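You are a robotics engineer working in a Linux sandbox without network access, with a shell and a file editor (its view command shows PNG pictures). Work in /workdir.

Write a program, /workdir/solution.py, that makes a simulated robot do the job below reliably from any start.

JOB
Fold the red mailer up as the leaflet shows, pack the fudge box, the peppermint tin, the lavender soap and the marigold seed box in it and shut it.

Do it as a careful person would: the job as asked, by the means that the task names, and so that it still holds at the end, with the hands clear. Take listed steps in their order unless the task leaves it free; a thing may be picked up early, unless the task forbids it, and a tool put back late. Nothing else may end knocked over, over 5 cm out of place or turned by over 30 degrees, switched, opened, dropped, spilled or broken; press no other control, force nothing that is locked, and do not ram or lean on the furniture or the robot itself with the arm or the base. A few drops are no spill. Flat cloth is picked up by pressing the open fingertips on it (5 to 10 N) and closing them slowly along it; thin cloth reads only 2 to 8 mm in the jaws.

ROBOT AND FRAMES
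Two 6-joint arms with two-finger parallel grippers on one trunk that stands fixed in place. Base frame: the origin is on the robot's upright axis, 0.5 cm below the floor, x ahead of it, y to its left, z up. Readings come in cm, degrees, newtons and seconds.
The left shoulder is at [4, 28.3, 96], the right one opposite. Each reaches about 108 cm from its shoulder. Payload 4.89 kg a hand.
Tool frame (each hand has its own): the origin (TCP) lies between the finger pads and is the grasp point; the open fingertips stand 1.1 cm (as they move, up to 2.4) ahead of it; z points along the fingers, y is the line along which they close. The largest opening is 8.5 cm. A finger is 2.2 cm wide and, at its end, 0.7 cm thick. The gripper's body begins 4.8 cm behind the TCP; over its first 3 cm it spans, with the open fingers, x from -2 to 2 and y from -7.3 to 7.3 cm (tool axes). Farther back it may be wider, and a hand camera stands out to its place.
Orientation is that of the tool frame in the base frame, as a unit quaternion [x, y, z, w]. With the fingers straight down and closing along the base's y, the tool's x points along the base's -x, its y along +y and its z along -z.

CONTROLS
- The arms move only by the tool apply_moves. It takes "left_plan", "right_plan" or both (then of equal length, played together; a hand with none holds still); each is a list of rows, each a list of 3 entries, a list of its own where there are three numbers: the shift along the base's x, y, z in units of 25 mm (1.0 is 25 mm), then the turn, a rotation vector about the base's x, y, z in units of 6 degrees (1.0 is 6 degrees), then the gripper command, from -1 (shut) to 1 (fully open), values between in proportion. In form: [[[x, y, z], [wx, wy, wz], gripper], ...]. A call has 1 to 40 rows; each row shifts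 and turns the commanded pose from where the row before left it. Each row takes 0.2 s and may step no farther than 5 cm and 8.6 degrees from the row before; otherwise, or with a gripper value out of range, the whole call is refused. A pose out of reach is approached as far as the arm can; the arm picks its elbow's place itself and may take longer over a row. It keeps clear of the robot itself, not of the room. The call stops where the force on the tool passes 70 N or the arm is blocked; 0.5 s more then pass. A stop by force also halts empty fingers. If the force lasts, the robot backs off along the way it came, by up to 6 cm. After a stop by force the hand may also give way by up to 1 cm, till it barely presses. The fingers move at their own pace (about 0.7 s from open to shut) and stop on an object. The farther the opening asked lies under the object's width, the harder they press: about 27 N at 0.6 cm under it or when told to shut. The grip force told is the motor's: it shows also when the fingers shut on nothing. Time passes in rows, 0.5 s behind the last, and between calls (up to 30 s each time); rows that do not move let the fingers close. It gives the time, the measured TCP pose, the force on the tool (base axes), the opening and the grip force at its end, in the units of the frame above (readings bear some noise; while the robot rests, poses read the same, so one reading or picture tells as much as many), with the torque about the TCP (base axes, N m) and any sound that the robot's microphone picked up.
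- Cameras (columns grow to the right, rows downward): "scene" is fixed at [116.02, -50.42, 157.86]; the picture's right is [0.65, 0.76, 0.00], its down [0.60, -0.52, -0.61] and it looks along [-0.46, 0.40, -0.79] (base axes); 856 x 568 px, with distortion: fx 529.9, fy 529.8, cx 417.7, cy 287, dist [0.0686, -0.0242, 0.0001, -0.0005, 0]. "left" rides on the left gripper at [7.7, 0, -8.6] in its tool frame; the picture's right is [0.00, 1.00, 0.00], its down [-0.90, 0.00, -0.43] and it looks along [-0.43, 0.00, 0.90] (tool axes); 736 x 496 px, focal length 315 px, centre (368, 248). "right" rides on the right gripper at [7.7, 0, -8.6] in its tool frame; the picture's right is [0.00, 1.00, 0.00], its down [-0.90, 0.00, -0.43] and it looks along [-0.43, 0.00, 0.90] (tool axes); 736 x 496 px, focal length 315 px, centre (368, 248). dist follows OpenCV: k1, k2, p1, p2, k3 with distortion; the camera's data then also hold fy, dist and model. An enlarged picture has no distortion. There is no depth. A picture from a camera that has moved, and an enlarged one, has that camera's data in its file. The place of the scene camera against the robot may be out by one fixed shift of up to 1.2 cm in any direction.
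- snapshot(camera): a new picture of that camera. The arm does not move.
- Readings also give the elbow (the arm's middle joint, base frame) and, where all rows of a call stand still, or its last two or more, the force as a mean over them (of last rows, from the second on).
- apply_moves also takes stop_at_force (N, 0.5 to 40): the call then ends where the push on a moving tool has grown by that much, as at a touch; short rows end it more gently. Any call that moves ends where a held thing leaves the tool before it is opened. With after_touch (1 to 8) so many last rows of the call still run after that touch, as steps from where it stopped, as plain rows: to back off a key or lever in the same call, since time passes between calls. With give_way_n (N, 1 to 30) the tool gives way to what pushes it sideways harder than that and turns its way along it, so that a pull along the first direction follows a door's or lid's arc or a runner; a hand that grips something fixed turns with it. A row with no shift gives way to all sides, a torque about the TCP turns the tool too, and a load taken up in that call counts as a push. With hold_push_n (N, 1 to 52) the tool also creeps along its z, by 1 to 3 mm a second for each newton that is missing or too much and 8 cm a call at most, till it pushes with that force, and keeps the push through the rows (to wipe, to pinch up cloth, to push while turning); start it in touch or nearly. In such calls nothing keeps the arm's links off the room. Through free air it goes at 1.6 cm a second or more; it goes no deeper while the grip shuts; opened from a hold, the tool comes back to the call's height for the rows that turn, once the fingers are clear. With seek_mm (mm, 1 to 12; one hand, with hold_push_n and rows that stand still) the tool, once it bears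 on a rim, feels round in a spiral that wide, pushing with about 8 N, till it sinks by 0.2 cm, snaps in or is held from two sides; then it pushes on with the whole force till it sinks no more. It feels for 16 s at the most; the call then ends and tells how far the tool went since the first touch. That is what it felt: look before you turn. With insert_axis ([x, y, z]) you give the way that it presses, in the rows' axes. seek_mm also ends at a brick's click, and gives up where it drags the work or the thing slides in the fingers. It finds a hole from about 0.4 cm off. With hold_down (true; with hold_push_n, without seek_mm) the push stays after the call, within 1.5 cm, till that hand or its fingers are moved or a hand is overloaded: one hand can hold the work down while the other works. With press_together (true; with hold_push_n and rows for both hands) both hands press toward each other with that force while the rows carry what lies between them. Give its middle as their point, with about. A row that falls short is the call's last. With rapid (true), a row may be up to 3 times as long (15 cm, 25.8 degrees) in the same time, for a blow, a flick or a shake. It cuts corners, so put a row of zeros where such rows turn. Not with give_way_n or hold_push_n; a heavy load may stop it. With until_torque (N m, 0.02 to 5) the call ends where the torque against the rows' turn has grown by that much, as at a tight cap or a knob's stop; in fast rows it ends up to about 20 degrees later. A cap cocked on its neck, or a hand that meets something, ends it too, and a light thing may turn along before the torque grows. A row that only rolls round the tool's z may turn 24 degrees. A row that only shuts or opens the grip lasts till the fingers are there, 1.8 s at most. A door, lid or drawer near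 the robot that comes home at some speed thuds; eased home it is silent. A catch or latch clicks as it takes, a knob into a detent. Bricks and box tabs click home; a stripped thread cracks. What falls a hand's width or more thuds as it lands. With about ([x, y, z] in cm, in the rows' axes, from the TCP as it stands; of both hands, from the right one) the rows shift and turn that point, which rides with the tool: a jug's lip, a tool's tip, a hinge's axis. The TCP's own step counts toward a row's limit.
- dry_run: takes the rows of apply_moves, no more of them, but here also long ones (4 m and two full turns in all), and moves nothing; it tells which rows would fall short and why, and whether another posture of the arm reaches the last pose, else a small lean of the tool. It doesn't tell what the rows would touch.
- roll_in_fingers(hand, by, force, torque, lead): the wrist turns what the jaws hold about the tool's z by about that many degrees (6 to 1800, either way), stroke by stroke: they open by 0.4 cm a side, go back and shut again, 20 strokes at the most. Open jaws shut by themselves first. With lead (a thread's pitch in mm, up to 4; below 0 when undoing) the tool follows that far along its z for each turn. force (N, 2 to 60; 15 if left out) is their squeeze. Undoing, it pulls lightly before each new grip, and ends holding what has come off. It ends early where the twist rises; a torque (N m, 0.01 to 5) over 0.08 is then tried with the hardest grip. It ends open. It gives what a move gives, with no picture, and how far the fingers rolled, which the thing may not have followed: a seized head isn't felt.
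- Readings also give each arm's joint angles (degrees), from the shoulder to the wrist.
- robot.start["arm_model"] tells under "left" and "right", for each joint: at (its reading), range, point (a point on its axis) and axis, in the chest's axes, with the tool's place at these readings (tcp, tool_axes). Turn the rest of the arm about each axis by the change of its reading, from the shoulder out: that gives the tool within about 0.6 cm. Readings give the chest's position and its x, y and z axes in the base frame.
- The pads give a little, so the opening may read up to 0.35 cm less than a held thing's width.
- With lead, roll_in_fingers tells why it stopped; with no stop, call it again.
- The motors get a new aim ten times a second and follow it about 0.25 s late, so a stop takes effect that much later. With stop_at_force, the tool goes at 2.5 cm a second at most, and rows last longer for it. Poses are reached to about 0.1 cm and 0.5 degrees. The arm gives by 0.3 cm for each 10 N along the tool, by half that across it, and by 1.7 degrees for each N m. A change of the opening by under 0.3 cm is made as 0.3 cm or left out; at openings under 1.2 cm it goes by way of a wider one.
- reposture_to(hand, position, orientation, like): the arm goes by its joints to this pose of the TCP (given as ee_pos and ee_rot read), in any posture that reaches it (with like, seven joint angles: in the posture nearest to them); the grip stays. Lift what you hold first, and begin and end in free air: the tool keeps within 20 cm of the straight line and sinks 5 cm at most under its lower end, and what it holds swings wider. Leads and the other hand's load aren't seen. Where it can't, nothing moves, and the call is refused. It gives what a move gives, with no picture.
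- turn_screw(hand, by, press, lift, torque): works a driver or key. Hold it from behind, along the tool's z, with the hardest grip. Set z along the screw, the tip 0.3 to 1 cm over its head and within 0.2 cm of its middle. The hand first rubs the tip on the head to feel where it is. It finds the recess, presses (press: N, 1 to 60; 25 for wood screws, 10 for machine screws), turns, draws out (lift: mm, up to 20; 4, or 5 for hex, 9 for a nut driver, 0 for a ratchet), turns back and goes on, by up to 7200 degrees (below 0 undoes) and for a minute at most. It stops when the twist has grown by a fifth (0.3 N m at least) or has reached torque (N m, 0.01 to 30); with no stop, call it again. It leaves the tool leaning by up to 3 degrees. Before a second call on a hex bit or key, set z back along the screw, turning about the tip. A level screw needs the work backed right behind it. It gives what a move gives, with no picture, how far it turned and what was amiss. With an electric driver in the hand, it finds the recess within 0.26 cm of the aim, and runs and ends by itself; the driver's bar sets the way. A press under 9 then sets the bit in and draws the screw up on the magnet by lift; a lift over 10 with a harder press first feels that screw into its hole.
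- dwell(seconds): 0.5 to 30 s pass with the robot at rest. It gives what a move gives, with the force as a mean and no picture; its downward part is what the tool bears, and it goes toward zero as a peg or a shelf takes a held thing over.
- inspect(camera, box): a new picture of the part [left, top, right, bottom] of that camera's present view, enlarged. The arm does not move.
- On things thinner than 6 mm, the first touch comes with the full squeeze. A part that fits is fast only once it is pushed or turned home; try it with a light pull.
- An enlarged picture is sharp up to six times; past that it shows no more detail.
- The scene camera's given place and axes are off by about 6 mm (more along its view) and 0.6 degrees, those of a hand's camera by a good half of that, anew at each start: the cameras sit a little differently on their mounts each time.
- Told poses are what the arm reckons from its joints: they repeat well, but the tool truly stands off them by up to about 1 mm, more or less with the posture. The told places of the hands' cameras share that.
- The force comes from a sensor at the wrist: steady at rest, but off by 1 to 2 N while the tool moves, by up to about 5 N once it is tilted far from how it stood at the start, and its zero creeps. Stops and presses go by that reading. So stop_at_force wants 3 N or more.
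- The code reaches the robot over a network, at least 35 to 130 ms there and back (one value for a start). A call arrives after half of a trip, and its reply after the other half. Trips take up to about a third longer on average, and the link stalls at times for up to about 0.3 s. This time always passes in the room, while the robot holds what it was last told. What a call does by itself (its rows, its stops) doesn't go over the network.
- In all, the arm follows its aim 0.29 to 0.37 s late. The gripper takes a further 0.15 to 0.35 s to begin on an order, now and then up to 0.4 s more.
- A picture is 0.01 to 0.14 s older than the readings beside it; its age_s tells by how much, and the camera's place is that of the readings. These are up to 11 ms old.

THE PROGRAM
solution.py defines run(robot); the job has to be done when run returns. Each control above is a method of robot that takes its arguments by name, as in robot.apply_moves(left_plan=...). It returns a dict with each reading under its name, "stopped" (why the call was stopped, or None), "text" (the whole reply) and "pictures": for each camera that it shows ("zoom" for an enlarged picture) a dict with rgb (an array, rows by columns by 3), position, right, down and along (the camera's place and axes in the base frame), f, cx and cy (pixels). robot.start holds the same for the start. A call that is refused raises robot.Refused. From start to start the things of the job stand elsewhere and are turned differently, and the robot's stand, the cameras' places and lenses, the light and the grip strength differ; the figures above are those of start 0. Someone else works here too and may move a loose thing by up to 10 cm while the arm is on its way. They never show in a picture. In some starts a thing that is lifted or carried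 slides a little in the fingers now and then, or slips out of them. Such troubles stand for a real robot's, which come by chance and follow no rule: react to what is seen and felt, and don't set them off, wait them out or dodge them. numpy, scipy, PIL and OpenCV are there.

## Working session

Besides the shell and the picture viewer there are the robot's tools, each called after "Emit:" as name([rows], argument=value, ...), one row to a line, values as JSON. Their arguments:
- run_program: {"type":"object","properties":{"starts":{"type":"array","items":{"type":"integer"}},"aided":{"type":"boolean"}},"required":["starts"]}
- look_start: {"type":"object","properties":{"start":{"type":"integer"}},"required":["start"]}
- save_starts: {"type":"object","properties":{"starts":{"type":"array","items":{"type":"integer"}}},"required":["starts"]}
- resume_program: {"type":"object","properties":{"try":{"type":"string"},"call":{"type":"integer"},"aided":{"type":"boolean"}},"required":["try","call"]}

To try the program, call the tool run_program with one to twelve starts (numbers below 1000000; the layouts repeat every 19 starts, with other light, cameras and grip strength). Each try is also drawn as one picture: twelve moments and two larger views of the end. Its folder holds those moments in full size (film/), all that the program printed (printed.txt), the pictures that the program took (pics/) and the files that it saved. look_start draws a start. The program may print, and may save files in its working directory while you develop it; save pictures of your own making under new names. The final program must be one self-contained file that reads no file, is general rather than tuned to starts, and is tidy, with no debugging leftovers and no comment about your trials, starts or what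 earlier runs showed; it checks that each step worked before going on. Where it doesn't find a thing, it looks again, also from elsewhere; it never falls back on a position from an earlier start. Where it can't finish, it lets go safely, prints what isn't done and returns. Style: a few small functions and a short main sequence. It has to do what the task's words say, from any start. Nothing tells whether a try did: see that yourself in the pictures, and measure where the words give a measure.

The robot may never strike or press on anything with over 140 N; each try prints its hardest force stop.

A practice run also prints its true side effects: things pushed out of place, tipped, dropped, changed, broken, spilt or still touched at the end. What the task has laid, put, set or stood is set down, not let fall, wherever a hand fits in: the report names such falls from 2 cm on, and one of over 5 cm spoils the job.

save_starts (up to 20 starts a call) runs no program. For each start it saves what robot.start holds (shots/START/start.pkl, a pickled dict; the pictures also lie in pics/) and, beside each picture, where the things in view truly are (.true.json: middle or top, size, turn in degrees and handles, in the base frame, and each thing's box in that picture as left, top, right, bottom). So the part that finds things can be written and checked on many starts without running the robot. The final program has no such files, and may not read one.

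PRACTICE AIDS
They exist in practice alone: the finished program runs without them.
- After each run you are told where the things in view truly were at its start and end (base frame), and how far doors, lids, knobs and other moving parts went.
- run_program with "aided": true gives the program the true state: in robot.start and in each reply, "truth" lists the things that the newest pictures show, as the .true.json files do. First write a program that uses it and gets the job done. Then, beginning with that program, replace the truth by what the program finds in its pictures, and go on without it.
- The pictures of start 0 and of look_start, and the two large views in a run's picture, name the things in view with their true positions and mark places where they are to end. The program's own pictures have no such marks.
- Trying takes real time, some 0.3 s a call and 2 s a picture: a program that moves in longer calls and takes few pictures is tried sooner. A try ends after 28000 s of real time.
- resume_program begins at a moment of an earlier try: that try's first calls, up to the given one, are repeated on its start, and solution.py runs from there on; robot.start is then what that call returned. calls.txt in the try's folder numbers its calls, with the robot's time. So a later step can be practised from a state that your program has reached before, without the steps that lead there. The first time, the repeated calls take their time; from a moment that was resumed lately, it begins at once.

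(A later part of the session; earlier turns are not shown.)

```bash
cd /workdir && wc -l src/* && cat src/a_geom.py src/b_rig.py src/c_model.py
```

```text
  219 src/a_geom.py
   52 src/b_rig.py
   82 src/c_model.py
  192 src/d_vision.py
  104 src/e_things.py
  191 src/f_room.py
  290 src/g_poses.py
  187 src/h_goods.py
  211 src/i_place.py
  127 src/j_fold.py
   62 src/k_main.py
 1717 total
"""Fold the red mailer, pack the four goods in it and shut it.

Lengths are in cm and angles in degrees.  The mailer's frame has its origin on
the table under the middle of its floor, x to its right and y towards its lid.
A side is +1 for right and -1 for left, of the robot as well as of the mailer.
"""
import re
from contextlib import suppress
from functools import partial
from itertools import product
from typing import NamedTuple

import cv2
import numpy as np
from scipy import ndimage
from scipy.optimize import least_squares
from scipy.spatial import cKDTree
from scipy.spatial.transform import Rotation

X, Y, Z = np.eye(3)
SIDES = (1, -1)
NAME = {1: "right", -1: "left"}
OPEN = 8.5


class Trouble(Exception):
    """A step did not work."""


# ---------------------------------------------------------------- geometry

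def vec(x, y, z=0.0):
    return np.array([x, y, z], float)


def norm(v):
    return np.linalg.norm(v, axis=-1)


def cos(angle):
    return np.cos(np.radians(angle))


def sin(angle):
    return np.sin(np.radians(angle))


def heading(angle):
    return vec(cos(angle), sin(angle))


def bearing(v):
    return np.degrees(np.arctan2(v[1], v[0]))


def wrap(angle):
    return (angle + 180) % 360 - 180


def rot(axis, angle=1.0):
    return cv2.Rodrigues(np.radians(angle * axis))[0]


def grid(*axes):
    return np.stack(np.meshgrid(*axes, indexing="ij"), -1).reshape(-1, len(axes)).astype(float)


def shortfall(margin):
    """Cost of the margins that are below zero."""
    return np.minimum(margin, 0) ** 2


class Pose(NamedTuple):
    """Place, orientation and opening of a gripper."""
    p: np.ndarray
    R: np.ndarray
    w: float

    def shifted(self, by):
        return self._replace(p=self.p + by)

    def raised(self, by):
        return self.shifted(by * Z)

    def backed(self, by):
        return self.shifted(-by * self.R[:, 2])

    def opened(self, w):
        return self._replace(w=w)

    def swung(self, pivot, axis, angle):
        turn = rot(axis, angle)
        return Pose(pivot + turn @ (self.p - pivot), turn @ self.R, self.w)


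def stacked(poses):
    """Many poses as one Pose of arrays."""
    return Pose(*(np.array(field, float) for field in zip(*poses)))


class Frame:
    """A frame that lies on the table."""

    def __init__(self, origin, yaw):
        self.origin, self.yaw = np.array(origin, float), yaw

    @property
    def axes(self):
        return rot(Z, self.yaw)

    def outward(self, points):
        return points @ self.axes.T + self.origin

    def inward(self, points):
        return (points - self.origin) @ self.axes

    def world(self, pose):
        return Pose(self.outward(pose.p), self.axes @ pose.R, pose.w)

    def local(self, pose):
        return Pose(self.inward(pose.p), self.axes.T @ pose.R, pose.w)


def tool(camera, lean=vec(0, 0)):
    """Fingers down with the camera on the given side, then the wrist leaned over by `lean`."""
    return rot(np.cross(Z, lean)) @ np.column_stack([camera, np.cross(-Z, camera), -Z])


def tip_ahead(w):
    """How far the fingertips stand ahead of the TCP at an opening."""
    return np.sqrt(5.75 ** 2 - (w / 2 - 0.57) ** 2) - 3.3


def tip(point, R, w=0.0, edge=vec(0, 0), finger=vec(0, 0), back=0.0):
    """The pose that puts the fingertips at a point.

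    `finger` picks the finger and `edge` the edge of its pad that lie in these
    directions; `back` moves the spot from the pad towards the finger's back.
    """
    spot = vec(1.1 * np.sign(edge @ R[:, 0]), (w / 2 + back) * np.sign(finger @ R[:, 1]), tip_ahead(w))
    return Pose(point - R @ spot, R, w)


def subdivide(start, path, step, turn):
    """The path from `start` on, in steps no longer than `step` and `turn`."""
    steps = []
    for end in path:
        shift, twist = end.p - start.p, Rotation.from_matrix(end.R @ start.R.T).as_rotvec(degrees=True)
        count = max(1, int(np.ceil(max(norm(shift) / step, norm(twist) / turn))))
        steps += [Pose(start.p + shift * k / count, rot(twist, k / count) @ start.R, end.w)
                  for k in range(1, count + 1)]
        start = end
    return steps


# ---------------------------------------------------------------- the arms

def arm_base(side):
    return vec(6, -42 * side, 96)


def solve_arm(side, pose):
    """Elbow, forearm's end and both wrist points, and the room left to the arm's limits in cm."""
    def dot(a, b):
        return (a * b).sum(-1)

    mirror = vec(1, side, 1)
    x, z = pose.R[..., 0] * mirror, pose.R[..., 2] * mirror
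    wrist = (pose.p - arm_base(side)) * mirror - 24.2 * z
    pan = np.arctan2(wrist[..., 1], wrist[..., 0]) - np.arcsin(np.minimum(1, 13.4 / norm(wrist[..., :2])))
    out = np.stack([np.cos(pan), np.sin(pan), 0 * pan], -1)
    across = np.cross(Z, out)
    link = np.cross(z, across)
    link /= norm(link)[..., None] + 1e-9
    knuckle = wrist - 10 * link
    span = np.hypot(dot(knuckle, out), knuckle[..., 2])
    bend = np.arccos(np.clip((span ** 2 - 42.5 ** 2 - 39.2 ** 2) / (2 * 42.5 * 39.2), -1, 1))
    lift = (np.arctan2(dot(knuckle, out), knuckle[..., 2])
            - np.arctan2(39.2 * np.sin(bend), 42.5 + 39.2 * np.cos(bend)))
    pitch = np.degrees(lift + bend + np.arctan2(link[..., 2], dot(link, out)))
    swing = np.degrees(np.arcsin(np.clip(dot(z, across), -1, 1)))
    roll = np.degrees(np.arctan2(dot(np.cross(x, link), z), -dot(link, x)))
    elbow = 42.5 * (np.sin(lift)[..., None] * out + np.cos(lift)[..., None] * Z)
    spare = np.min([81.7 - span, span - 15, (268 - pitch) / 3, (pitch + 60) / 3,
                    (80 - abs(swing)) / 3, (172 - abs(roll)) / 3], 0)
    points = (elbow, knuckle - 12.7 * across, knuckle, wrist)
    return [p * mirror + arm_base(side) for p in points], spare


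def arm_balls(side, pose):
    """Centres and radii of balls that cover arm and hand, and the room left to the arm's limits."""
    (elbow, end, knuckle, wrist), spare = solve_arm(side, pose)
    balls = [(elbow + (end - elbow) * part, 5) for part in np.linspace(0, 1, 6)]
    balls += [((end + knuckle) / 2, 4.5), (knuckle, 6), (wrist, 6)]
    w, ahead = pose.w, tip_ahead(pose.w)
    hand = [(0, 0, -17, 4.2), (0, 0, -13, 4.2), (0, 0, -9.5, 4), (8.3, 0, -9.8, 2.2), (5, 0, -10, 1.7),
            (-4.5, 0, -9, 1.9)]
    for k in SIDES:
        hand += [(0, k * (w / 2 + 0.35), ahead - 0.9, 0.9), (0, k * (w / 2 + 1), ahead - 3.2, 1.4),
                 (0, k * (w / 3 + 2.4), -3.5, 1.9), (0, k * (w / 8 + 4.3), -6.2, 2.1)]
    for *place, radius in hand:
        balls.append((pose.p + sum(pose.R[..., k] * np.asarray(place[k])[..., None] for k in range(3)), radius))
    return np.stack([centre for centre, _ in balls], -2), np.array([radius for _, radius in balls]), spare


def hides(side, pose, eye, rays):
    """Which of the rays from an eye run into an arm."""
    centres, radii, _ = arm_balls(side, pose)
    centres = np.vstack([np.linspace(arm_base(side), centres[0], 6) + 7 * side * Y, centres]) - eye
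    tangents = np.sqrt(np.maximum(norm(centres) ** 2 - (1.3 * np.r_[[9] * 6, radii]) ** 2, 0))
    return (rays / norm(rays)[..., None] @ centres.T > tangents)[..., norm(centres) > 2.5].any(-1)


def arm_gap(poses):
    """The distance between the two arms."""
    (right, radii, _), (left, _, _) = (arm_balls(side, poses[side]) for side in SIDES)
    return (norm(right[..., None, :] - left[..., None, :, :]) - radii - radii[:, None]).min((-2, -1))


class Rig:
    """Moves both arms and keeps the poses they were last told."""

    def __init__(self, robot):
        self.robot, self.reading, self.clicks, self.load = robot, robot.start, 0, None
        self.aim = {side: self.measured(side) for side in SIDES}

    def read(self, side, what):
        return np.array(self.reading[f"{NAME[side]}_{what}"], float)

    def measured(self, side):
        return Pose(self.read(side, "ee_pos"), Rotation.from_quat(self.read(side, "ee_rot")).as_matrix(),
                    min(OPEN, float(self.read(side, "gripper_width"))))

    def take(self, reply):
        self.reading = reply
        self.clicks += sum(line.count("click") for line in reply["text"].splitlines() if line.startswith("heard"))

    def wait(self, seconds):
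        self.take(self.robot.dwell(seconds=seconds))

    def row(self, side, pose):
        last, self.aim[side] = self.aim[side], pose
        twist = Rotation.from_matrix(pose.R @ last.R.T).as_rotvec(degrees=True)
        return [((pose.p - last.p) / 2.5).tolist(), (twist / 6).tolist(), float(np.clip(2 * pose.w / OPEN - 1, -1, 1))]

    def move(self, paths, step=3.5, turn=8, **options):
        """Move the hands along their paths together; tells whether a touch or a lost load ended the move."""
        todo = {side: subdivide(self.aim[side], paths.get(side, [self.aim[side]]), step, turn) for side in SIDES}
        moving = list(paths)
        while count := max(map(len, todo.values())):
            todo = {side: poses + poses[-1:] * (count - len(poses)) for side, poses in todo.items()}
            plans = {f"{NAME[side]}_plan": [self.row(side, pose) for pose in todo[side][:40]] for side in moving}
            self.take(self.robot.apply_moves(**plans, **options))
            stop = self.reading["stopped"]
            if not stop and all(norm(self.measured(side).p - self.aim[side].p) < 2.5 for side in moving):
                todo = {side: poses[40:] for side, poses in todo.items()}
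                continue
            self.aim = {side: self.measured(side).opened(self.aim[side].w) for side in SIDES}
            slipped = stop and "left the tool" in stop
            if slipped and not self.load:
                # A card that slides out between the pads ends a call too; both hands then go on as planned.
                done, moving = min(int(re.search(r"row (\d+)", stop)[1]), count - 1), SIDES
                todo = {side: subdivide(self.aim[side], [poses[done]], min(step, 0.7), turn) + poses[done + 1:]
                        for side, poses in todo.items()}
            elif slipped or stop and "stop_at_force" in options:
                return True
            else:
                raise Trouble(f"an arm was held up: {stop or 'out of reach'}")
        return False


# ---------------------------------------------------------------- the mailer

CARD = 0.3
HALF_DEPTH = 5.65
HALF_WIDTH = 9.33
WALL_TOP = 6.6
LID_HINGE = vec(0, HALF_DEPTH, 6.45)
LID_LENGTH = 10.97
WING_HINGE = 8.17


def die_cut():
    """Each panel's parent, a point on its crease, the crease's axis and its outline, lying flat."""
    def mirrored(half):
        return half + [(-x, y) for x, y in half[::-1]]

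    ear = [(9, 5.88), (9, 11.63), (11.65, 11.45), (14.08, 10.05), (14.08, 6.27), (13.65, 5.88)]
    wing = [(8.2, 12.25), (9.05, 12.42), (9.9, 12.8), (10.7, 13.4), (11.6, 14.28), (12.5, 15.47),
            (13.38, 16.86), (13.38, 20.3), (8.17, 22.15)]
    tuck = [(7.6, 22.92), (7.53, 26.45), (7.36, 27.2), (6.9, 27.85), (6.2, 28.3), (5.4, 28.45)]
    panels = {
        "floor": (None, (0, 0), X, mirrored([(9.33, -5.65), (9.33, 5.65)])),
        "front": ("floor", (0, -5.65), -X, mirrored([(9.05, -5.65), (9.05, -11.9)])),
        "back": ("floor", (0, 5.65), X, mirrored([(9.05, 5.65), (9.05, 11.95)])),
        "lid": ("back", (0, 11.95), X, mirrored([(8.2, 11.95), (8.17, 22.15), (8.03, 22.92)])),
        "tuck": ("lid", (0, 22.92), X, mirrored(tuck)),
    }
    for s in SIDES:
        for name, parent, crease, outline in (
                ("front ear", "front", 9, [(x, -y) for x, y in ear]),
                ("back ear", "back", 9, ear),
                ("wing", "lid", 8.17, wing),
                ("outer", "floor", 9.33, [(9.33, -5.7), (15.62, -5.7), (15.62, 5.7), (9.33, 5.7)]),
                ("top", ("outer", s), 15.62, [(15.62, -5.3), (16.32, -5.3), (16.32, 5.3), (15.62, 5.3)]),
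                ("inner", ("top", s), 16.32, [(16.32, -5.3), (22.15, -4.95), (22.15, 4.95), (16.32, 5.3)])):
            panels[name, s] = (parent, (s * crease, 0), -s * Y, [(s * x, y) for x, y in outline])
    return {name: (parent, vec(*crease, CARD / 2), axis, np.array([vec(x, y, CARD / 2) for x, y in outline]))
            for name, (parent, crease, axis, outline) in panels.items()}


PANELS = die_cut()


def along_outline(outline, step):
    """Points along a closed outline, and its direction at each."""
    points, directions = [], []
    for a, b in zip(outline, np.roll(outline, -1, 0)):
        count = int(norm(b - a) / step) + 1
        points += [a + (b - a) * (k + 0.5) / count for k in range(count)]
        directions += [(b - a) / norm(b - a)] * count
    return np.array(points), np.array(directions)


class Mailer(Frame):
    """Where the mailer is, and how far each of its creases is folded."""

    def __init__(self, origin, yaw):
        super().__init__(origin, yaw)
        self.angles = {}

    def panels(self, changes=None):
        """Each panel's outline and normal in the base frame."""
        angles = {**self.angles, **(changes or {})}
        placed, panels = {None: (self.axes, self.origin)}, {}
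        for name, (parent, crease, axis, outline) in PANELS.items():
            (R, shift), fold = placed[parent], rot(axis, angles.get(name, 0))
            R, shift = placed[name] = R @ fold, shift + R @ (crease - fold @ crease)
            panels[name] = outline @ R.T + shift, R[:, 2]
        return panels

    def cloud(self):
        """Points spread over all the panels."""
        points = []
        for outline, _ in self.panels().values():
            middle = outline.mean(0)
            points += [along_outline(middle + (outline - middle) * part, 1.2)[0] for part in (1, 0.7, 0.4, 0.1)]
        return np.vstack(points)


FLAT_BLANK = Mailer(vec(0, 0), 0).cloud()
```

```bash
cd /workdir && cat src/d_vision.py src/e_things.py
```

```text
# ---------------------------------------------------------------- pictures

class View:
    """A white-balanced picture with its camera; `error` is that camera's mounting error."""

    def __init__(self, camera, picture, error, hands):
        self.camera, self.picture, self.error = camera, picture, error
        rgb = cv2.GaussianBlur(np.asarray(picture["rgb"], np.float32), (0, 0), 0.7)
        pale = rgb[rgb.min(2) >= 0.72 * rgb.max(2)]
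        white = np.median(pale[pale[:, 1] >= np.percentile(pale[:, 1], 60)], 0) + 1
        self.rgb = rgb = (rgb / white).astype(np.float32)
        red, green, blue = rgb.transpose(2, 0, 1)
        hue, _, self.value = cv2.split(cv2.cvtColor(rgb, cv2.COLOR_RGB2HSV))
        self.hue = (hue + 50) % 360 - 50
        self.saturation = np.ptp(rgb, axis=2) / (self.value + 0.05)
        self.redness = red - green - abs(green - blue)
        self.red_share = self.redness / (red + 0.05)
        position, axes = self.place()
        rows, columns = np.mgrid[2:len(red):4, 2:len(red.T):4]
        rays = np.dstack([columns - picture["cx"], rows - picture["cy"], 0 * rows + picture["f"]]) @ axes
        robot = np.any([hides(side, pose, position, rays) for side, pose in hands.items()], 0)
        self.robot = cv2.resize(np.uint8(robot), red.shape[::-1]) > 0
        self.pale = (self.saturation < 0.14) & (self.value > 0.4) & ~self.robot

    def place(self, error=None):
        """The camera's position and its axes as rows."""
        error = self.error if error is None else error
        axes = np.array([self.picture[key] for key in ("right", "down", "along")])
        return self.picture["position"] + error[:3] @ axes, rot(error[3:]) @ axes

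    def project(self, points, error=None):
        """Column and row of base-frame points."""
        picture, (position, axes) = self.picture, self.place(error)
        local = (points - position) @ axes.T
        x, y = (local[..., k] / np.maximum(local[..., 2], 0.5) for k in (0, 1))
        k1, k2, p1, p2, k3 = picture.get("dist", np.zeros(5))
        r = np.minimum(x * x + y * y, 1.2)
        bulge = 1 + k1 * r + k2 * r ** 2 + k3 * r ** 3
        x, y = (x * bulge + 2 * p1 * x * y + p2 * (r + 2 * x * x), y * bulge + 2 * p2 * x * y + p1 * (r + 2 * y * y))
        return np.stack([picture["cx"] + picture["f"] * x, picture["cy"] + picture.get("fy", picture["f"]) * y], -1) - 0.5

    def on_plane(self, pixels, z):
        """The points at the height z that these pixels show."""
        (position, axes), aimed = self.place(), pixels - np.array([self.picture["cx"], self.picture["cy"]])
        for _ in range(4):
            rays = np.c_[aimed, np.full(len(aimed), self.picture["f"])] @ axes
            aimed = aimed + pixels - self.project(position + rays)
        return position + rays * (z - position[2]) / np.minimum(rays[:, 2:], -1)

    def scale(self, points):
        """Pixels per cm at these points."""
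        position, axes = self.place()
        return self.picture["f"] / np.maximum((points - position) @ axes[2], 0.5)

    def sample(self, image, points):
        return read_pixels(image, self.project(points))

    def silhouette(self, shapes):
        """The pixels covered by convex shapes."""
        mask = np.zeros(self.value.shape, np.uint8)
        for shape in shapes:
            cv2.fillConvexPoly(mask, cv2.convexHull(np.int32(self.project(shape) * 8)), 1, shift=3)
        return mask > 0


def read_pixels(image, pixels):
    return ndimage.map_coordinates(np.float32(image), [pixels[..., 1], pixels[..., 0]], order=1)


MAP_X, MAP_Y = np.arange(10, 140), np.arange(-115, 116)


def map_points(z):
    """The points of a one-centimetre map of the room in front of the robot, at one height."""
    return grid(MAP_X, MAP_Y, [z]).reshape(len(MAP_X), len(MAP_Y), 3)


def find_pattern(views, reds, others, z):
    """Match and frame of the best place on the plane z for a pattern of red and other points."""
    pad, layers, best = 35, {}, (-np.inf, None)
    for level in set(reds[:, 2]) | set(others[:, 2]):
        votes = [view.sample(np.where((view.saturation > 0.25) & (abs(view.hue) < 24), 1, -1) * (view.value > 0.15),
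                             map_points(z + level)) for view in views]
        layers[level] = np.pad(np.clip(sum(votes), -1.5, 1.5), pad)
    for yaw in range(-180, 180, 4):
        match = 0
        for points, sign in ((reds, 1), (others, -1)):
            cells = np.round(points @ rot(Z, yaw).T).astype(int) + pad
            match += sum(layers[level][i:i + len(MAP_X), j:j + len(MAP_Y)]
                         for (i, j, _), level in zip(cells, points[:, 2])) * (sign / len(points))
        if match.max() > best[0]:
            i, j = np.unravel_index(match.argmax(), match.shape)
            best = match.max(), Frame(vec(MAP_X[i], MAP_Y[j], z), yaw)
    return best


def find_blank(views, heights):
    """The flat mailer's rough place, or None."""
    points = grid(np.arange(-27, 28, 3), np.arange(-17, 34, 3), [CARD])
    gap = cKDTree(FLAT_BLANK).query(points)[0]
    finds = [find_pattern(views, points[gap < 0.9], points[(gap > 1.5) & (gap < 5)], z) for z in heights]
    match, frame = max(finds, key=lambda find: find[0])
    return Mailer(frame.origin, frame.yaw) if match > 1 else None


def follow_mailer(views, mailer):
    """If the pictures show the table where the mailer should be, look for it round about."""
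    def share(images, points):
        return np.mean([view.sample(image, points).mean(-1) for view, image in zip(views, images)], 0)

    pale, cloud = [view.pale for view in views], mailer.cloud()[::6]
    if (stray := share(pale, cloud)) > 0.08:
        origins, body, finds = mailer.origin + grid(np.arange(-12, 13), np.arange(-12, 13), [0]), mailer.inward(cloud), []
        for yaw in mailer.yaw + np.arange(-30, 31, 6):
            match = share([(view.red_share > 0.25) - 1.0 * view.pale for view in views],
                          origins[:, None] + body @ rot(Z, yaw).T)
            finds.append((match.max(), Frame(origins[match.argmax()], yaw)))
        found = max(finds, key=lambda find: find[0])[1]
        if share(pale, found.outward(body)) < stray / 2:
            mailer.origin, mailer.yaw = found.origin, found.yaw


def on_leaflet(across, up):
    """Points of the leaflet's leaning board, from the middle of its foot."""
    return grid(across, up) @ np.array([X, vec(0, sin(27), cos(27))])


def find_leaflet(views, z):
    """The frame of the leaflet's foot, found by its three rows of red drawings, or None."""
    columns, rows = np.array([-13.3, 0, 13.3]), np.array([4.6, 13.2, 21.6])
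    drawings = on_leaflet(np.r_[columns - 1.5, columns + 1.5], np.r_[rows - 1, rows + 1])
    paper = np.vstack([on_leaflet([-20, -6.7, 6.7, 20], [*rows, 9.2, 18.2, 26]), on_leaflet(columns, [0.3, 9.2, 18.2, 29])])
    match, frame = find_pattern(views, drawings, paper, z)
    return frame if match > 1.1 else None


def find_edges(view, mailer, names, leeway):
    """Outline points of the named panels, the picture's outward normals there and the red edges seen."""
    panels, eye = mailer.panels(), view.place()[0]
    faces = {name: outline + normal * CARD / 2 * np.sign((eye - outline[0]) @ normal)
             for name, (outline, normal) in panels.items()}
    covered = view.silhouette(faces.values())
    points, normals = [], []
    for name in names:
        spots, directions = along_outline(faces[name], 0.6)
        pixels = view.project(spots)
        outward = (view.project(spots + 0.05 * directions) - pixels)[:, ::-1] * [1, -1]
        outward *= np.sign(((pixels - view.project(faces[name].mean(0))) * outward).sum(1))[:, None]
        points.append(spots)
        normals.append(outward / (norm(outward)[:, None] + 1e-9))
    points, normals = np.vstack(points), np.vstack(normals)
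    pixels, span = view.project(points), np.clip(leeway * view.scale(points), 3, 40)[:, None]
    steps = np.arange(-44, 44.1, 0.5)
    lines = pixels[:, None] + steps[:, None] * normals[:, None]
    free = ~((read_pixels(covered, lines) > 0.5) & (steps > 2) & (steps < span + 4)).any(1)
    fall = -ndimage.gaussian_filter1d(read_pixels(view.redness, lines), 1.5, order=1)
    peak, each = np.where(abs(steps) <= span, fall, -1).argmax(1), np.arange(len(points))
    before, at, after = (fall[each, peak + k] for k in (-1, 0, 1))
    between = np.clip(0.25 * (after - before) / np.maximum(2 * at - before - after, 1e-6), -0.5, 0.5)
    seen = pixels + (steps[peak] + between)[:, None] * normals
    inside, outside = seen - 2.5 * normals, seen + 3 * normals
    keep = (free & (read_pixels(view.red_share, inside) > 0.2) & (read_pixels(view.value, outside + 3 * normals) > 0.3)
            & (read_pixels(view.redness, outside) < 0.4 * read_pixels(view.redness, inside)))
    return points[keep], normals[keep], seen[keep]


def fit_mailer(views, mailer, names, height_doubt=1e-3, calibrate=False):
    """Move the mailer, and if asked the cameras, to where its edges are seen; gives how many agree."""
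    errors = {view.camera: view.error for view in views if calibrate}
    doubts = np.array([[0.8] * 3 + [0.5] * 3 if camera == "scene" else [0.3] * 6 for camera in errors]).ravel()

    def misfit(values):
        moved = Frame(mailer.origin + values[:3], mailer.yaw + values[3])
        tried = dict(zip(errors, values[4:].reshape(-1, 6)))
        gaps = [((view.project(moved.outward(mailer.inward(points)), tried.get(view.camera)) - seen) * normals).sum(1)
                / (1 + 0.08 * view.scale(points)) for view, (points, normals, seen) in zip(views, edges)]
        return np.concatenate([*gaps, values[:4] / [3, 3, height_doubt, 10], values[4:] / doubts])

    for leeway in (2.5, 1.5, 0.8, 0.4):
        edges = [find_edges(view, mailer, names, leeway) for view in views]
        count = sum(len(points) for points, _, _ in edges)
        values, weights = np.concatenate([np.zeros(4), *errors.values()]), np.ones(count + 4 + len(doubts))
        for _ in range(4):
            values = least_squares(lambda v: misfit(v) * weights, values, method="lm", max_nfev=100).x
            gaps = misfit(values)[:count]
            weights[:count] = (1 + gaps ** 2) ** -0.5
        mailer.origin, mailer.yaw = mailer.origin + values[:3], mailer.yaw + values[3]
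        for error, found in zip(errors.values(), values[4:].reshape(-1, 6)):
            error[:] = found
    return (abs(gaps) < 1).sum()


def fold_angle(views, mailer, name, leaflet):
    """Of the angles that explain nearly the most red in the pictures, the one closest to the expected."""
    angles = np.arange(0, 115, 3)
    explained = np.zeros(len(angles))
    for view in views:
        shapes = [view.silhouette(outline for outline, _ in mailer.panels({name: angle}).values()) for angle in angles]
        shown = np.any(shapes, 0) & (view.red_share > 0.2) & (view.value > 0.1)
        if shown.sum() > 100:
            red = shown & (view.red_share > 0.55 * np.median(view.red_share[shown]))
            red &= ~view.silhouette([leaflet.outward(on_leaflet([-21, 21], [0, 26]))])
            pixel_area = max(view.scale(mailer.panels()[name][0].mean(0)), 1) ** -2
            explained += [(red & shape).sum() * pixel_area for shape in shapes]
    likely = angles[explained >= explained.max() - 3]
    return likely[abs(likely - mailer.angles[name]).argmin()]


def map_table(views, mailer, leaflet):
    """For each point of the map, how far inside the table's edge it lies."""
    points, votes = map_points(mailer.origin[2]), 0
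    for view in views:
        coloured = (view.saturation > 0.2) & (view.red_share < 0.25) & ~view.robot
        votes += view.sample(view.pale - 2.0 * coloured, points) * (1 if view.camera == "scene" else 0.3)
    near = (leaflet.inward(points)[..., 1] < 12) & (norm(points - mailer.origin) < 62)
    seen = ndimage.binary_opening((votes > 0.5) & near, np.ones((3, 3)))
    parts, _ = ndimage.label(seen)
    beside = cKDTree(mailer.cloud()).query(points)[0] < 4
    touching = [part for part in np.unique(parts[beside]) if part and (parts == part).sum() > 150]
    if not touching:
        raise Trouble("the table was not found")
    top = np.zeros(seen.shape, np.uint8)
    cv2.fillConvexPoly(top, cv2.convexHull(np.int32(np.argwhere(np.isin(parts, touching))[:, ::-1])), 1)
    return ndimage.distance_transform_edt(top) - ndimage.distance_transform_edt(1 - top) + 0.5 - top


# Range of hues, usual hue and brightness against the table.
GOODS = {"fudge box": (8, 44, 25, 0.55), "peppermint tin": (125, 190, 158, 0.7),
         "lavender soap": (232, 290, 259, 0.85), "marigold seed box": (28, 68, 46, 0.95)}


class Good(Frame):
    """One of the things to pack: a block with its length along x."""

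    def __init__(self, name, origin, yaw=0.0, size=(6.5, 4.1, 1.9)):
        super().__init__(origin, yaw)
        self.name, self.size = name, np.array(size)

    def corners(self):
        return self.outward(grid([-0.5, 0.5], [-0.5, 0.5], [0, 1]) * self.size)

    def cloud(self):
        return self.outward(grid(np.linspace(-0.5, 0.5, 7), np.linspace(-0.5, 0.5, 5), [0.5, 1]) * self.size)


def plain_areas(view, colour, z):
    """The pixels of a colour that belong to large even surfaces, such as the floor."""
    shades = np.log(view.rgb + 0.1)
    slope = norm(np.dstack([ndimage.gaussian_gradient_magnitude(shades[..., k], 1.0) for k in range(3)]))
    parts, _ = ndimage.label(ndimage.binary_opening(colour & (slope < max(0.02, 2.5 * np.median(slope)))))
    largest_good = 60 * (view.picture["f"] / (view.place()[0][2] - z)) ** 2
    return ndimage.binary_dilation((np.bincount(parts.ravel()) > largest_good)[parts] & (parts > 0), iterations=2)


def coloured_like(view, name):
    low, high = GOODS[name][:2]
    reds = view.red_share[(view.red_share > 0.3) & (view.value > 0.3)]
    return ((view.hue > low) & (view.hue < high) & (view.saturation > (0.22 if high < 90 else 0.14))
            & (view.value > 0.1) & (view.red_share < (0.65 * np.median(reds) if len(reds) > 500 else 0.35)))


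def sightings(view, name, z):
    """The patches of a good's colour and size in a picture, as (doubt, good, outline in pixels)."""
    colour, (hue, brightness) = coloured_like(view, name), GOODS[name][2:]
    colour &= ~plain_areas(view, colour, z)
    parts, _ = ndimage.label(ndimage.binary_opening(ndimage.binary_closing(colour, iterations=3), iterations=3))
    for label in np.flatnonzero(np.bincount(parts.ravel()) > 60)[1:]:
        patch = parts == label
        outline = cv2.convexHull(np.int32(np.argwhere(patch)[:, ::-1]))[:, 0]
        middle, sides, turn = cv2.minAreaRect(np.float32(view.on_plane(outline, z + 1)[:, :2]))
        length, width = max(sides), min(sides)
        if 4.5 < length < 12 and 3 < width < 9:
            around = ndimage.binary_dilation(patch, iterations=10) & ~ndimage.binary_dilation(patch, iterations=4)
            shade = np.median(view.value[patch]) / np.percentile(view.value[around], 85)
            fill = ndimage.binary_fill_holes(patch).sum() / cv2.contourArea(outline)
            doubt = norm([(length - 7.2) / 2, (width - 5) / 2, 8 * max(0, 1 - fill),
                          (np.median(view.hue[patch]) - hue) / 10, (shade - brightness) / 0.25])
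            yield doubt, Good(name, vec(*middle, z), turn + 90 * (sides[0] < sides[1])), outline


def fit_good(good, view, outline):
    """The block whose silhouette best matches an outline in a picture."""
    directions = np.array([heading(angle)[:2] for angle in range(0, 360, 6)]).T

    def block(values):
        return Good(good.name, vec(*values[:2], good.origin[2]), values[2], values[3:])

    def misfit(values):
        gaps = (view.project(block(values).corners()) @ directions).max(0) - (outline @ directions).max(0) - 0.7
        return np.r_[gaps / view.scale(good.origin), (values[3:] - good.size) * [0.15, 0.25, 0.8]]

    fits = [least_squares(misfit, [*good.origin[:2], good.yaw + turn, *good.size], loss="soft_l1", f_scale=0.1)
            for turn in (0, 45, 90, 135)]
    return block(min(fits, key=lambda fit: fit.cost).x)
```

```bash
cd /workdir && cat src/f_room.py
```

```text
# ---------------------------------------------------------------- the room

WORLD = Frame(vec(0, 0), 0)
CAMERAS = ("scene", "left", "right")


class Room:
    """The robot, and what it knows of the table and the things on it."""

    def __init__(self, robot):
        self.rig = Rig(robot)
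        self.errors = {camera: np.zeros(6) for camera in CAMERAS}
        self.mailer = self.leaflet = self.table = self.work_spot = None
        self.goods = {}
        self.rests = {side: resting_pose(side, robot.start["pictures"]["scene"]["position"]) for side in SIDES}

    def view(self, camera, reply):
        return View(camera, reply["pictures"][camera], self.errors[camera], self.rig.aim)

    def look(self, *cameras):
        return [self.view(camera, self.rig.robot.snapshot(camera=camera)) for camera in cameras or CAMERAS]

    def hand(self, side, frame=None):
        return Hand(self, side, frame or self.mailer)

    def table_gap(self, points):
        """How far inside the table's edge these points lie."""
        return read_pixels(self.table.T + 50, points[None] - vec(MAP_X[0], MAP_Y[0]))[0] - 50

    def leaflet_gap(self, points):
        local, slope = self.leaflet.inward(points), on_leaflet([0], [1])[0]
        return norm(local - np.clip(local[..., :1], -21, 21) * X - np.clip(local @ slope, 0, 30)[..., None] * slope)

    def strain(self, side, poses):
        """For each pose, how near it brings the arm to its limits and to the leaflet."""
        centres, radii, spare = arm_balls(side, poses)
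        if self.leaflet is None:
            return shortfall(spare - 5)
        return shortfall(spare - 5) + shortfall((self.leaflet_gap(centres) - radii).min(-1) - 4)

    def crowding(self, side, poses, skip=None):
        """For each pose, how near it brings the arm and its load to the other arm and the things."""
        centres, radii, _ = arm_balls(side, poses)
        cost = shortfall(arm_gap({side: poses, -side: self.rig.aim[-side]}) - 3)
        if self.mailer:
            things = [self.mailer] + [good for name, good in self.goods.items() if name != skip]
            tree = cKDTree(np.vstack([thing.cloud() for thing in things]))
            gaps = np.minimum(tree.query(centres, distance_upper_bound=9)[0], centres[..., 2] - self.mailer.origin[2] + 1.5)
            cost += shortfall(gaps - radii - 2).sum(-1)
            if self.rig.load:
                cost += 3 * shortfall(tree.query(poses.p)[0] - 6.5) + shortfall(self.table_gap(poses.p) - 5) / 10
        return cost


def unwound(side, pose):
    """A pose as place, lean and the camera's bearing, counted so that the wrist doesn't wind up."""
    back = -pose.R[:, 2]
    lean = heading(bearing(back)) * np.degrees(np.arccos(min(back[2], 1)))
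    camera = bearing(rot(np.cross(lean, Z)) @ pose.R[:, 0])
    home = bearing(pose.p - arm_base(side)) + 180 - 12 * side
    return np.r_[pose.p, lean, home + wrap(camera - home)]


def route(room, side, goal):
    """The clearest of several ways through free air to a pose."""
    start, end = unwound(side, room.rig.aim[side]), unwound(side, goal)
    ways = []
    for rise, detour in product((-99, 0, 4, 9, 15, 22, 30), (0 * X, 15 * X, -15 * X, 15 * Y, -15 * Y)):
        first, last = start.copy(), end.copy()
        first[2], last[2] = np.maximum([start[2], end[2]], min(start[2], end[2]) + rise if rise else max(start[2], end[2]))
        stops = [start, first, (first + last) / 2 + np.r_[detour, 0, 0, 0, 0], last, end]
        way = [Pose(q[:3], tool(heading(q[6]), q[3:6]), room.rig.aim[side].w if b is first else goal.w)
               for a, b in zip(stops, stops[1:])
               for q in np.linspace(a, b, 1 + int(np.ceil(max(norm((b - a)[:3]) / 3, norm((b - a)[3:]) / 7))))[1:]]
        ways.append(way + [goal])

    def cost(way):
        poses = stacked(way)
        return len(way) + ((room.strain(side, poses) + room.crowding(side, poses)) ** 2).sum()

    return min(ways, key=cost)


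class Hand:
    """One hand, with its poses given in some frame."""

    def __init__(self, room, side, frame):
        self.room, self.rig, self.side, self.frame = room, room.rig, side, frame

    @property
    def aim(self):
        return self.frame.local(self.rig.aim[self.side])

    @property
    def measured(self):
        return self.frame.local(self.rig.measured(self.side))

    @property
    def lag(self):
        return self.measured.p - self.aim.p

    @property
    def force(self):
        return self.rig.read(self.side, "ft_force") @ self.frame.axes

    @property
    def grip(self):
        return self.rig.read(self.side, "grasp_force")

    def go(self, *path, **options):
        return self.rig.move({self.side: [self.frame.world(pose) for pose in path]}, **options)

    def travel(self, goal):
        self.rig.move({self.side: route(self.room, self.side, self.frame.world(goal))})

    def approach(self, goal):
        """Travel to a pose near the mailer, and look where the mailer is now."""
        for _ in range(3):
            self.travel(goal)
            if locate(self.room) < 1.5:
                return
        raise Trouble("the mailer does not stay in its place")

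    def wait(self, seconds):
        self.rig.wait(seconds)

    def press(self, pose):
        """Hold the card down at this pose, by the give of the arm."""
        self.approach(pose.raised(4))
        self.go(pose.raised(1.2))
        self.go(pose.raised(-1.3), step=0.7)

    def release(self):
        pose = self.aim
        self.go(pose.raised(1), pose.raised(4).opened(pose.w + 0.6), step=0.8)

    def expect(self, layers):
        if abs(self.measured.w - layers * CARD - 0.05) > 0.25:
            raise Trouble(f"the jaws read {self.measured.w} cm on {layers} layers of card")

    def pinch(self, pose):
        """Take the front wall or a finished side wall between the pads."""
        layers, opening = (1, 6) if abs(pose.p[0]) < 7 else (3, 3.5)
        self.approach(pose.backed(6).opened(opening))
        self.go(pose.opened(opening), step=2)
        self.go(pose)
        self.expect(layers)
        self.room.mailer.angles["front"] = 90

    def unpinch(self):
        pose = self.aim.opened(3.5)
        self.go(pose)
        self.go(pose.backed(5))

    def bear(self, pose):
        """Reach a pose against a crease, and stay there while the crease sets."""
        self.go(pose)
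        for _ in range(2):
            self.go(pose.shifted(-self.lag / max(1, norm(self.lag))))
        self.wait(3)


def lookout(side, x, y, camera, lean):
    """A pose high over the table."""
    return Pose(vec(x, -side * y, 114), tool(heading(-side * camera), lean * heading(-side * camera)), OPEN)


def resting_pose(side, eye):
    """The lookout for an idle hand that hides the least of the table from the scene camera."""
    rays = grid(range(35, 100, 4), range(-30, 25, 4), [75]) - eye
    return min((lookout(side, *at) for at in ((52, 44, 105, 15), (38, 46, 120, 15), (60, 56, 95, 20))),
               key=lambda pose: round(hides(side, pose, eye, rays).mean(), 1))


def rest(room, *sides):
    """Send hands to their resting poses, the higher one first."""
    for side in sorted(sides or SIDES, key=lambda side: -room.rig.aim[side].p[2]):
        if norm(room.rig.aim[side].p - room.rests[side].p) > 1:
            room.hand(side, WORLD).travel(room.rests[side])


def look_around(room):
    """Pictures from one pair of lookouts after another."""
    rest(room)
    yield room.look()
    for at in ((68, 24, 160, 0), (42, 52, 205, 0), (38, 20, 180, -10)):
        for side in SIDES:
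            room.hand(side, WORLD).travel(lookout(side, *at))
        yield room.look()
```

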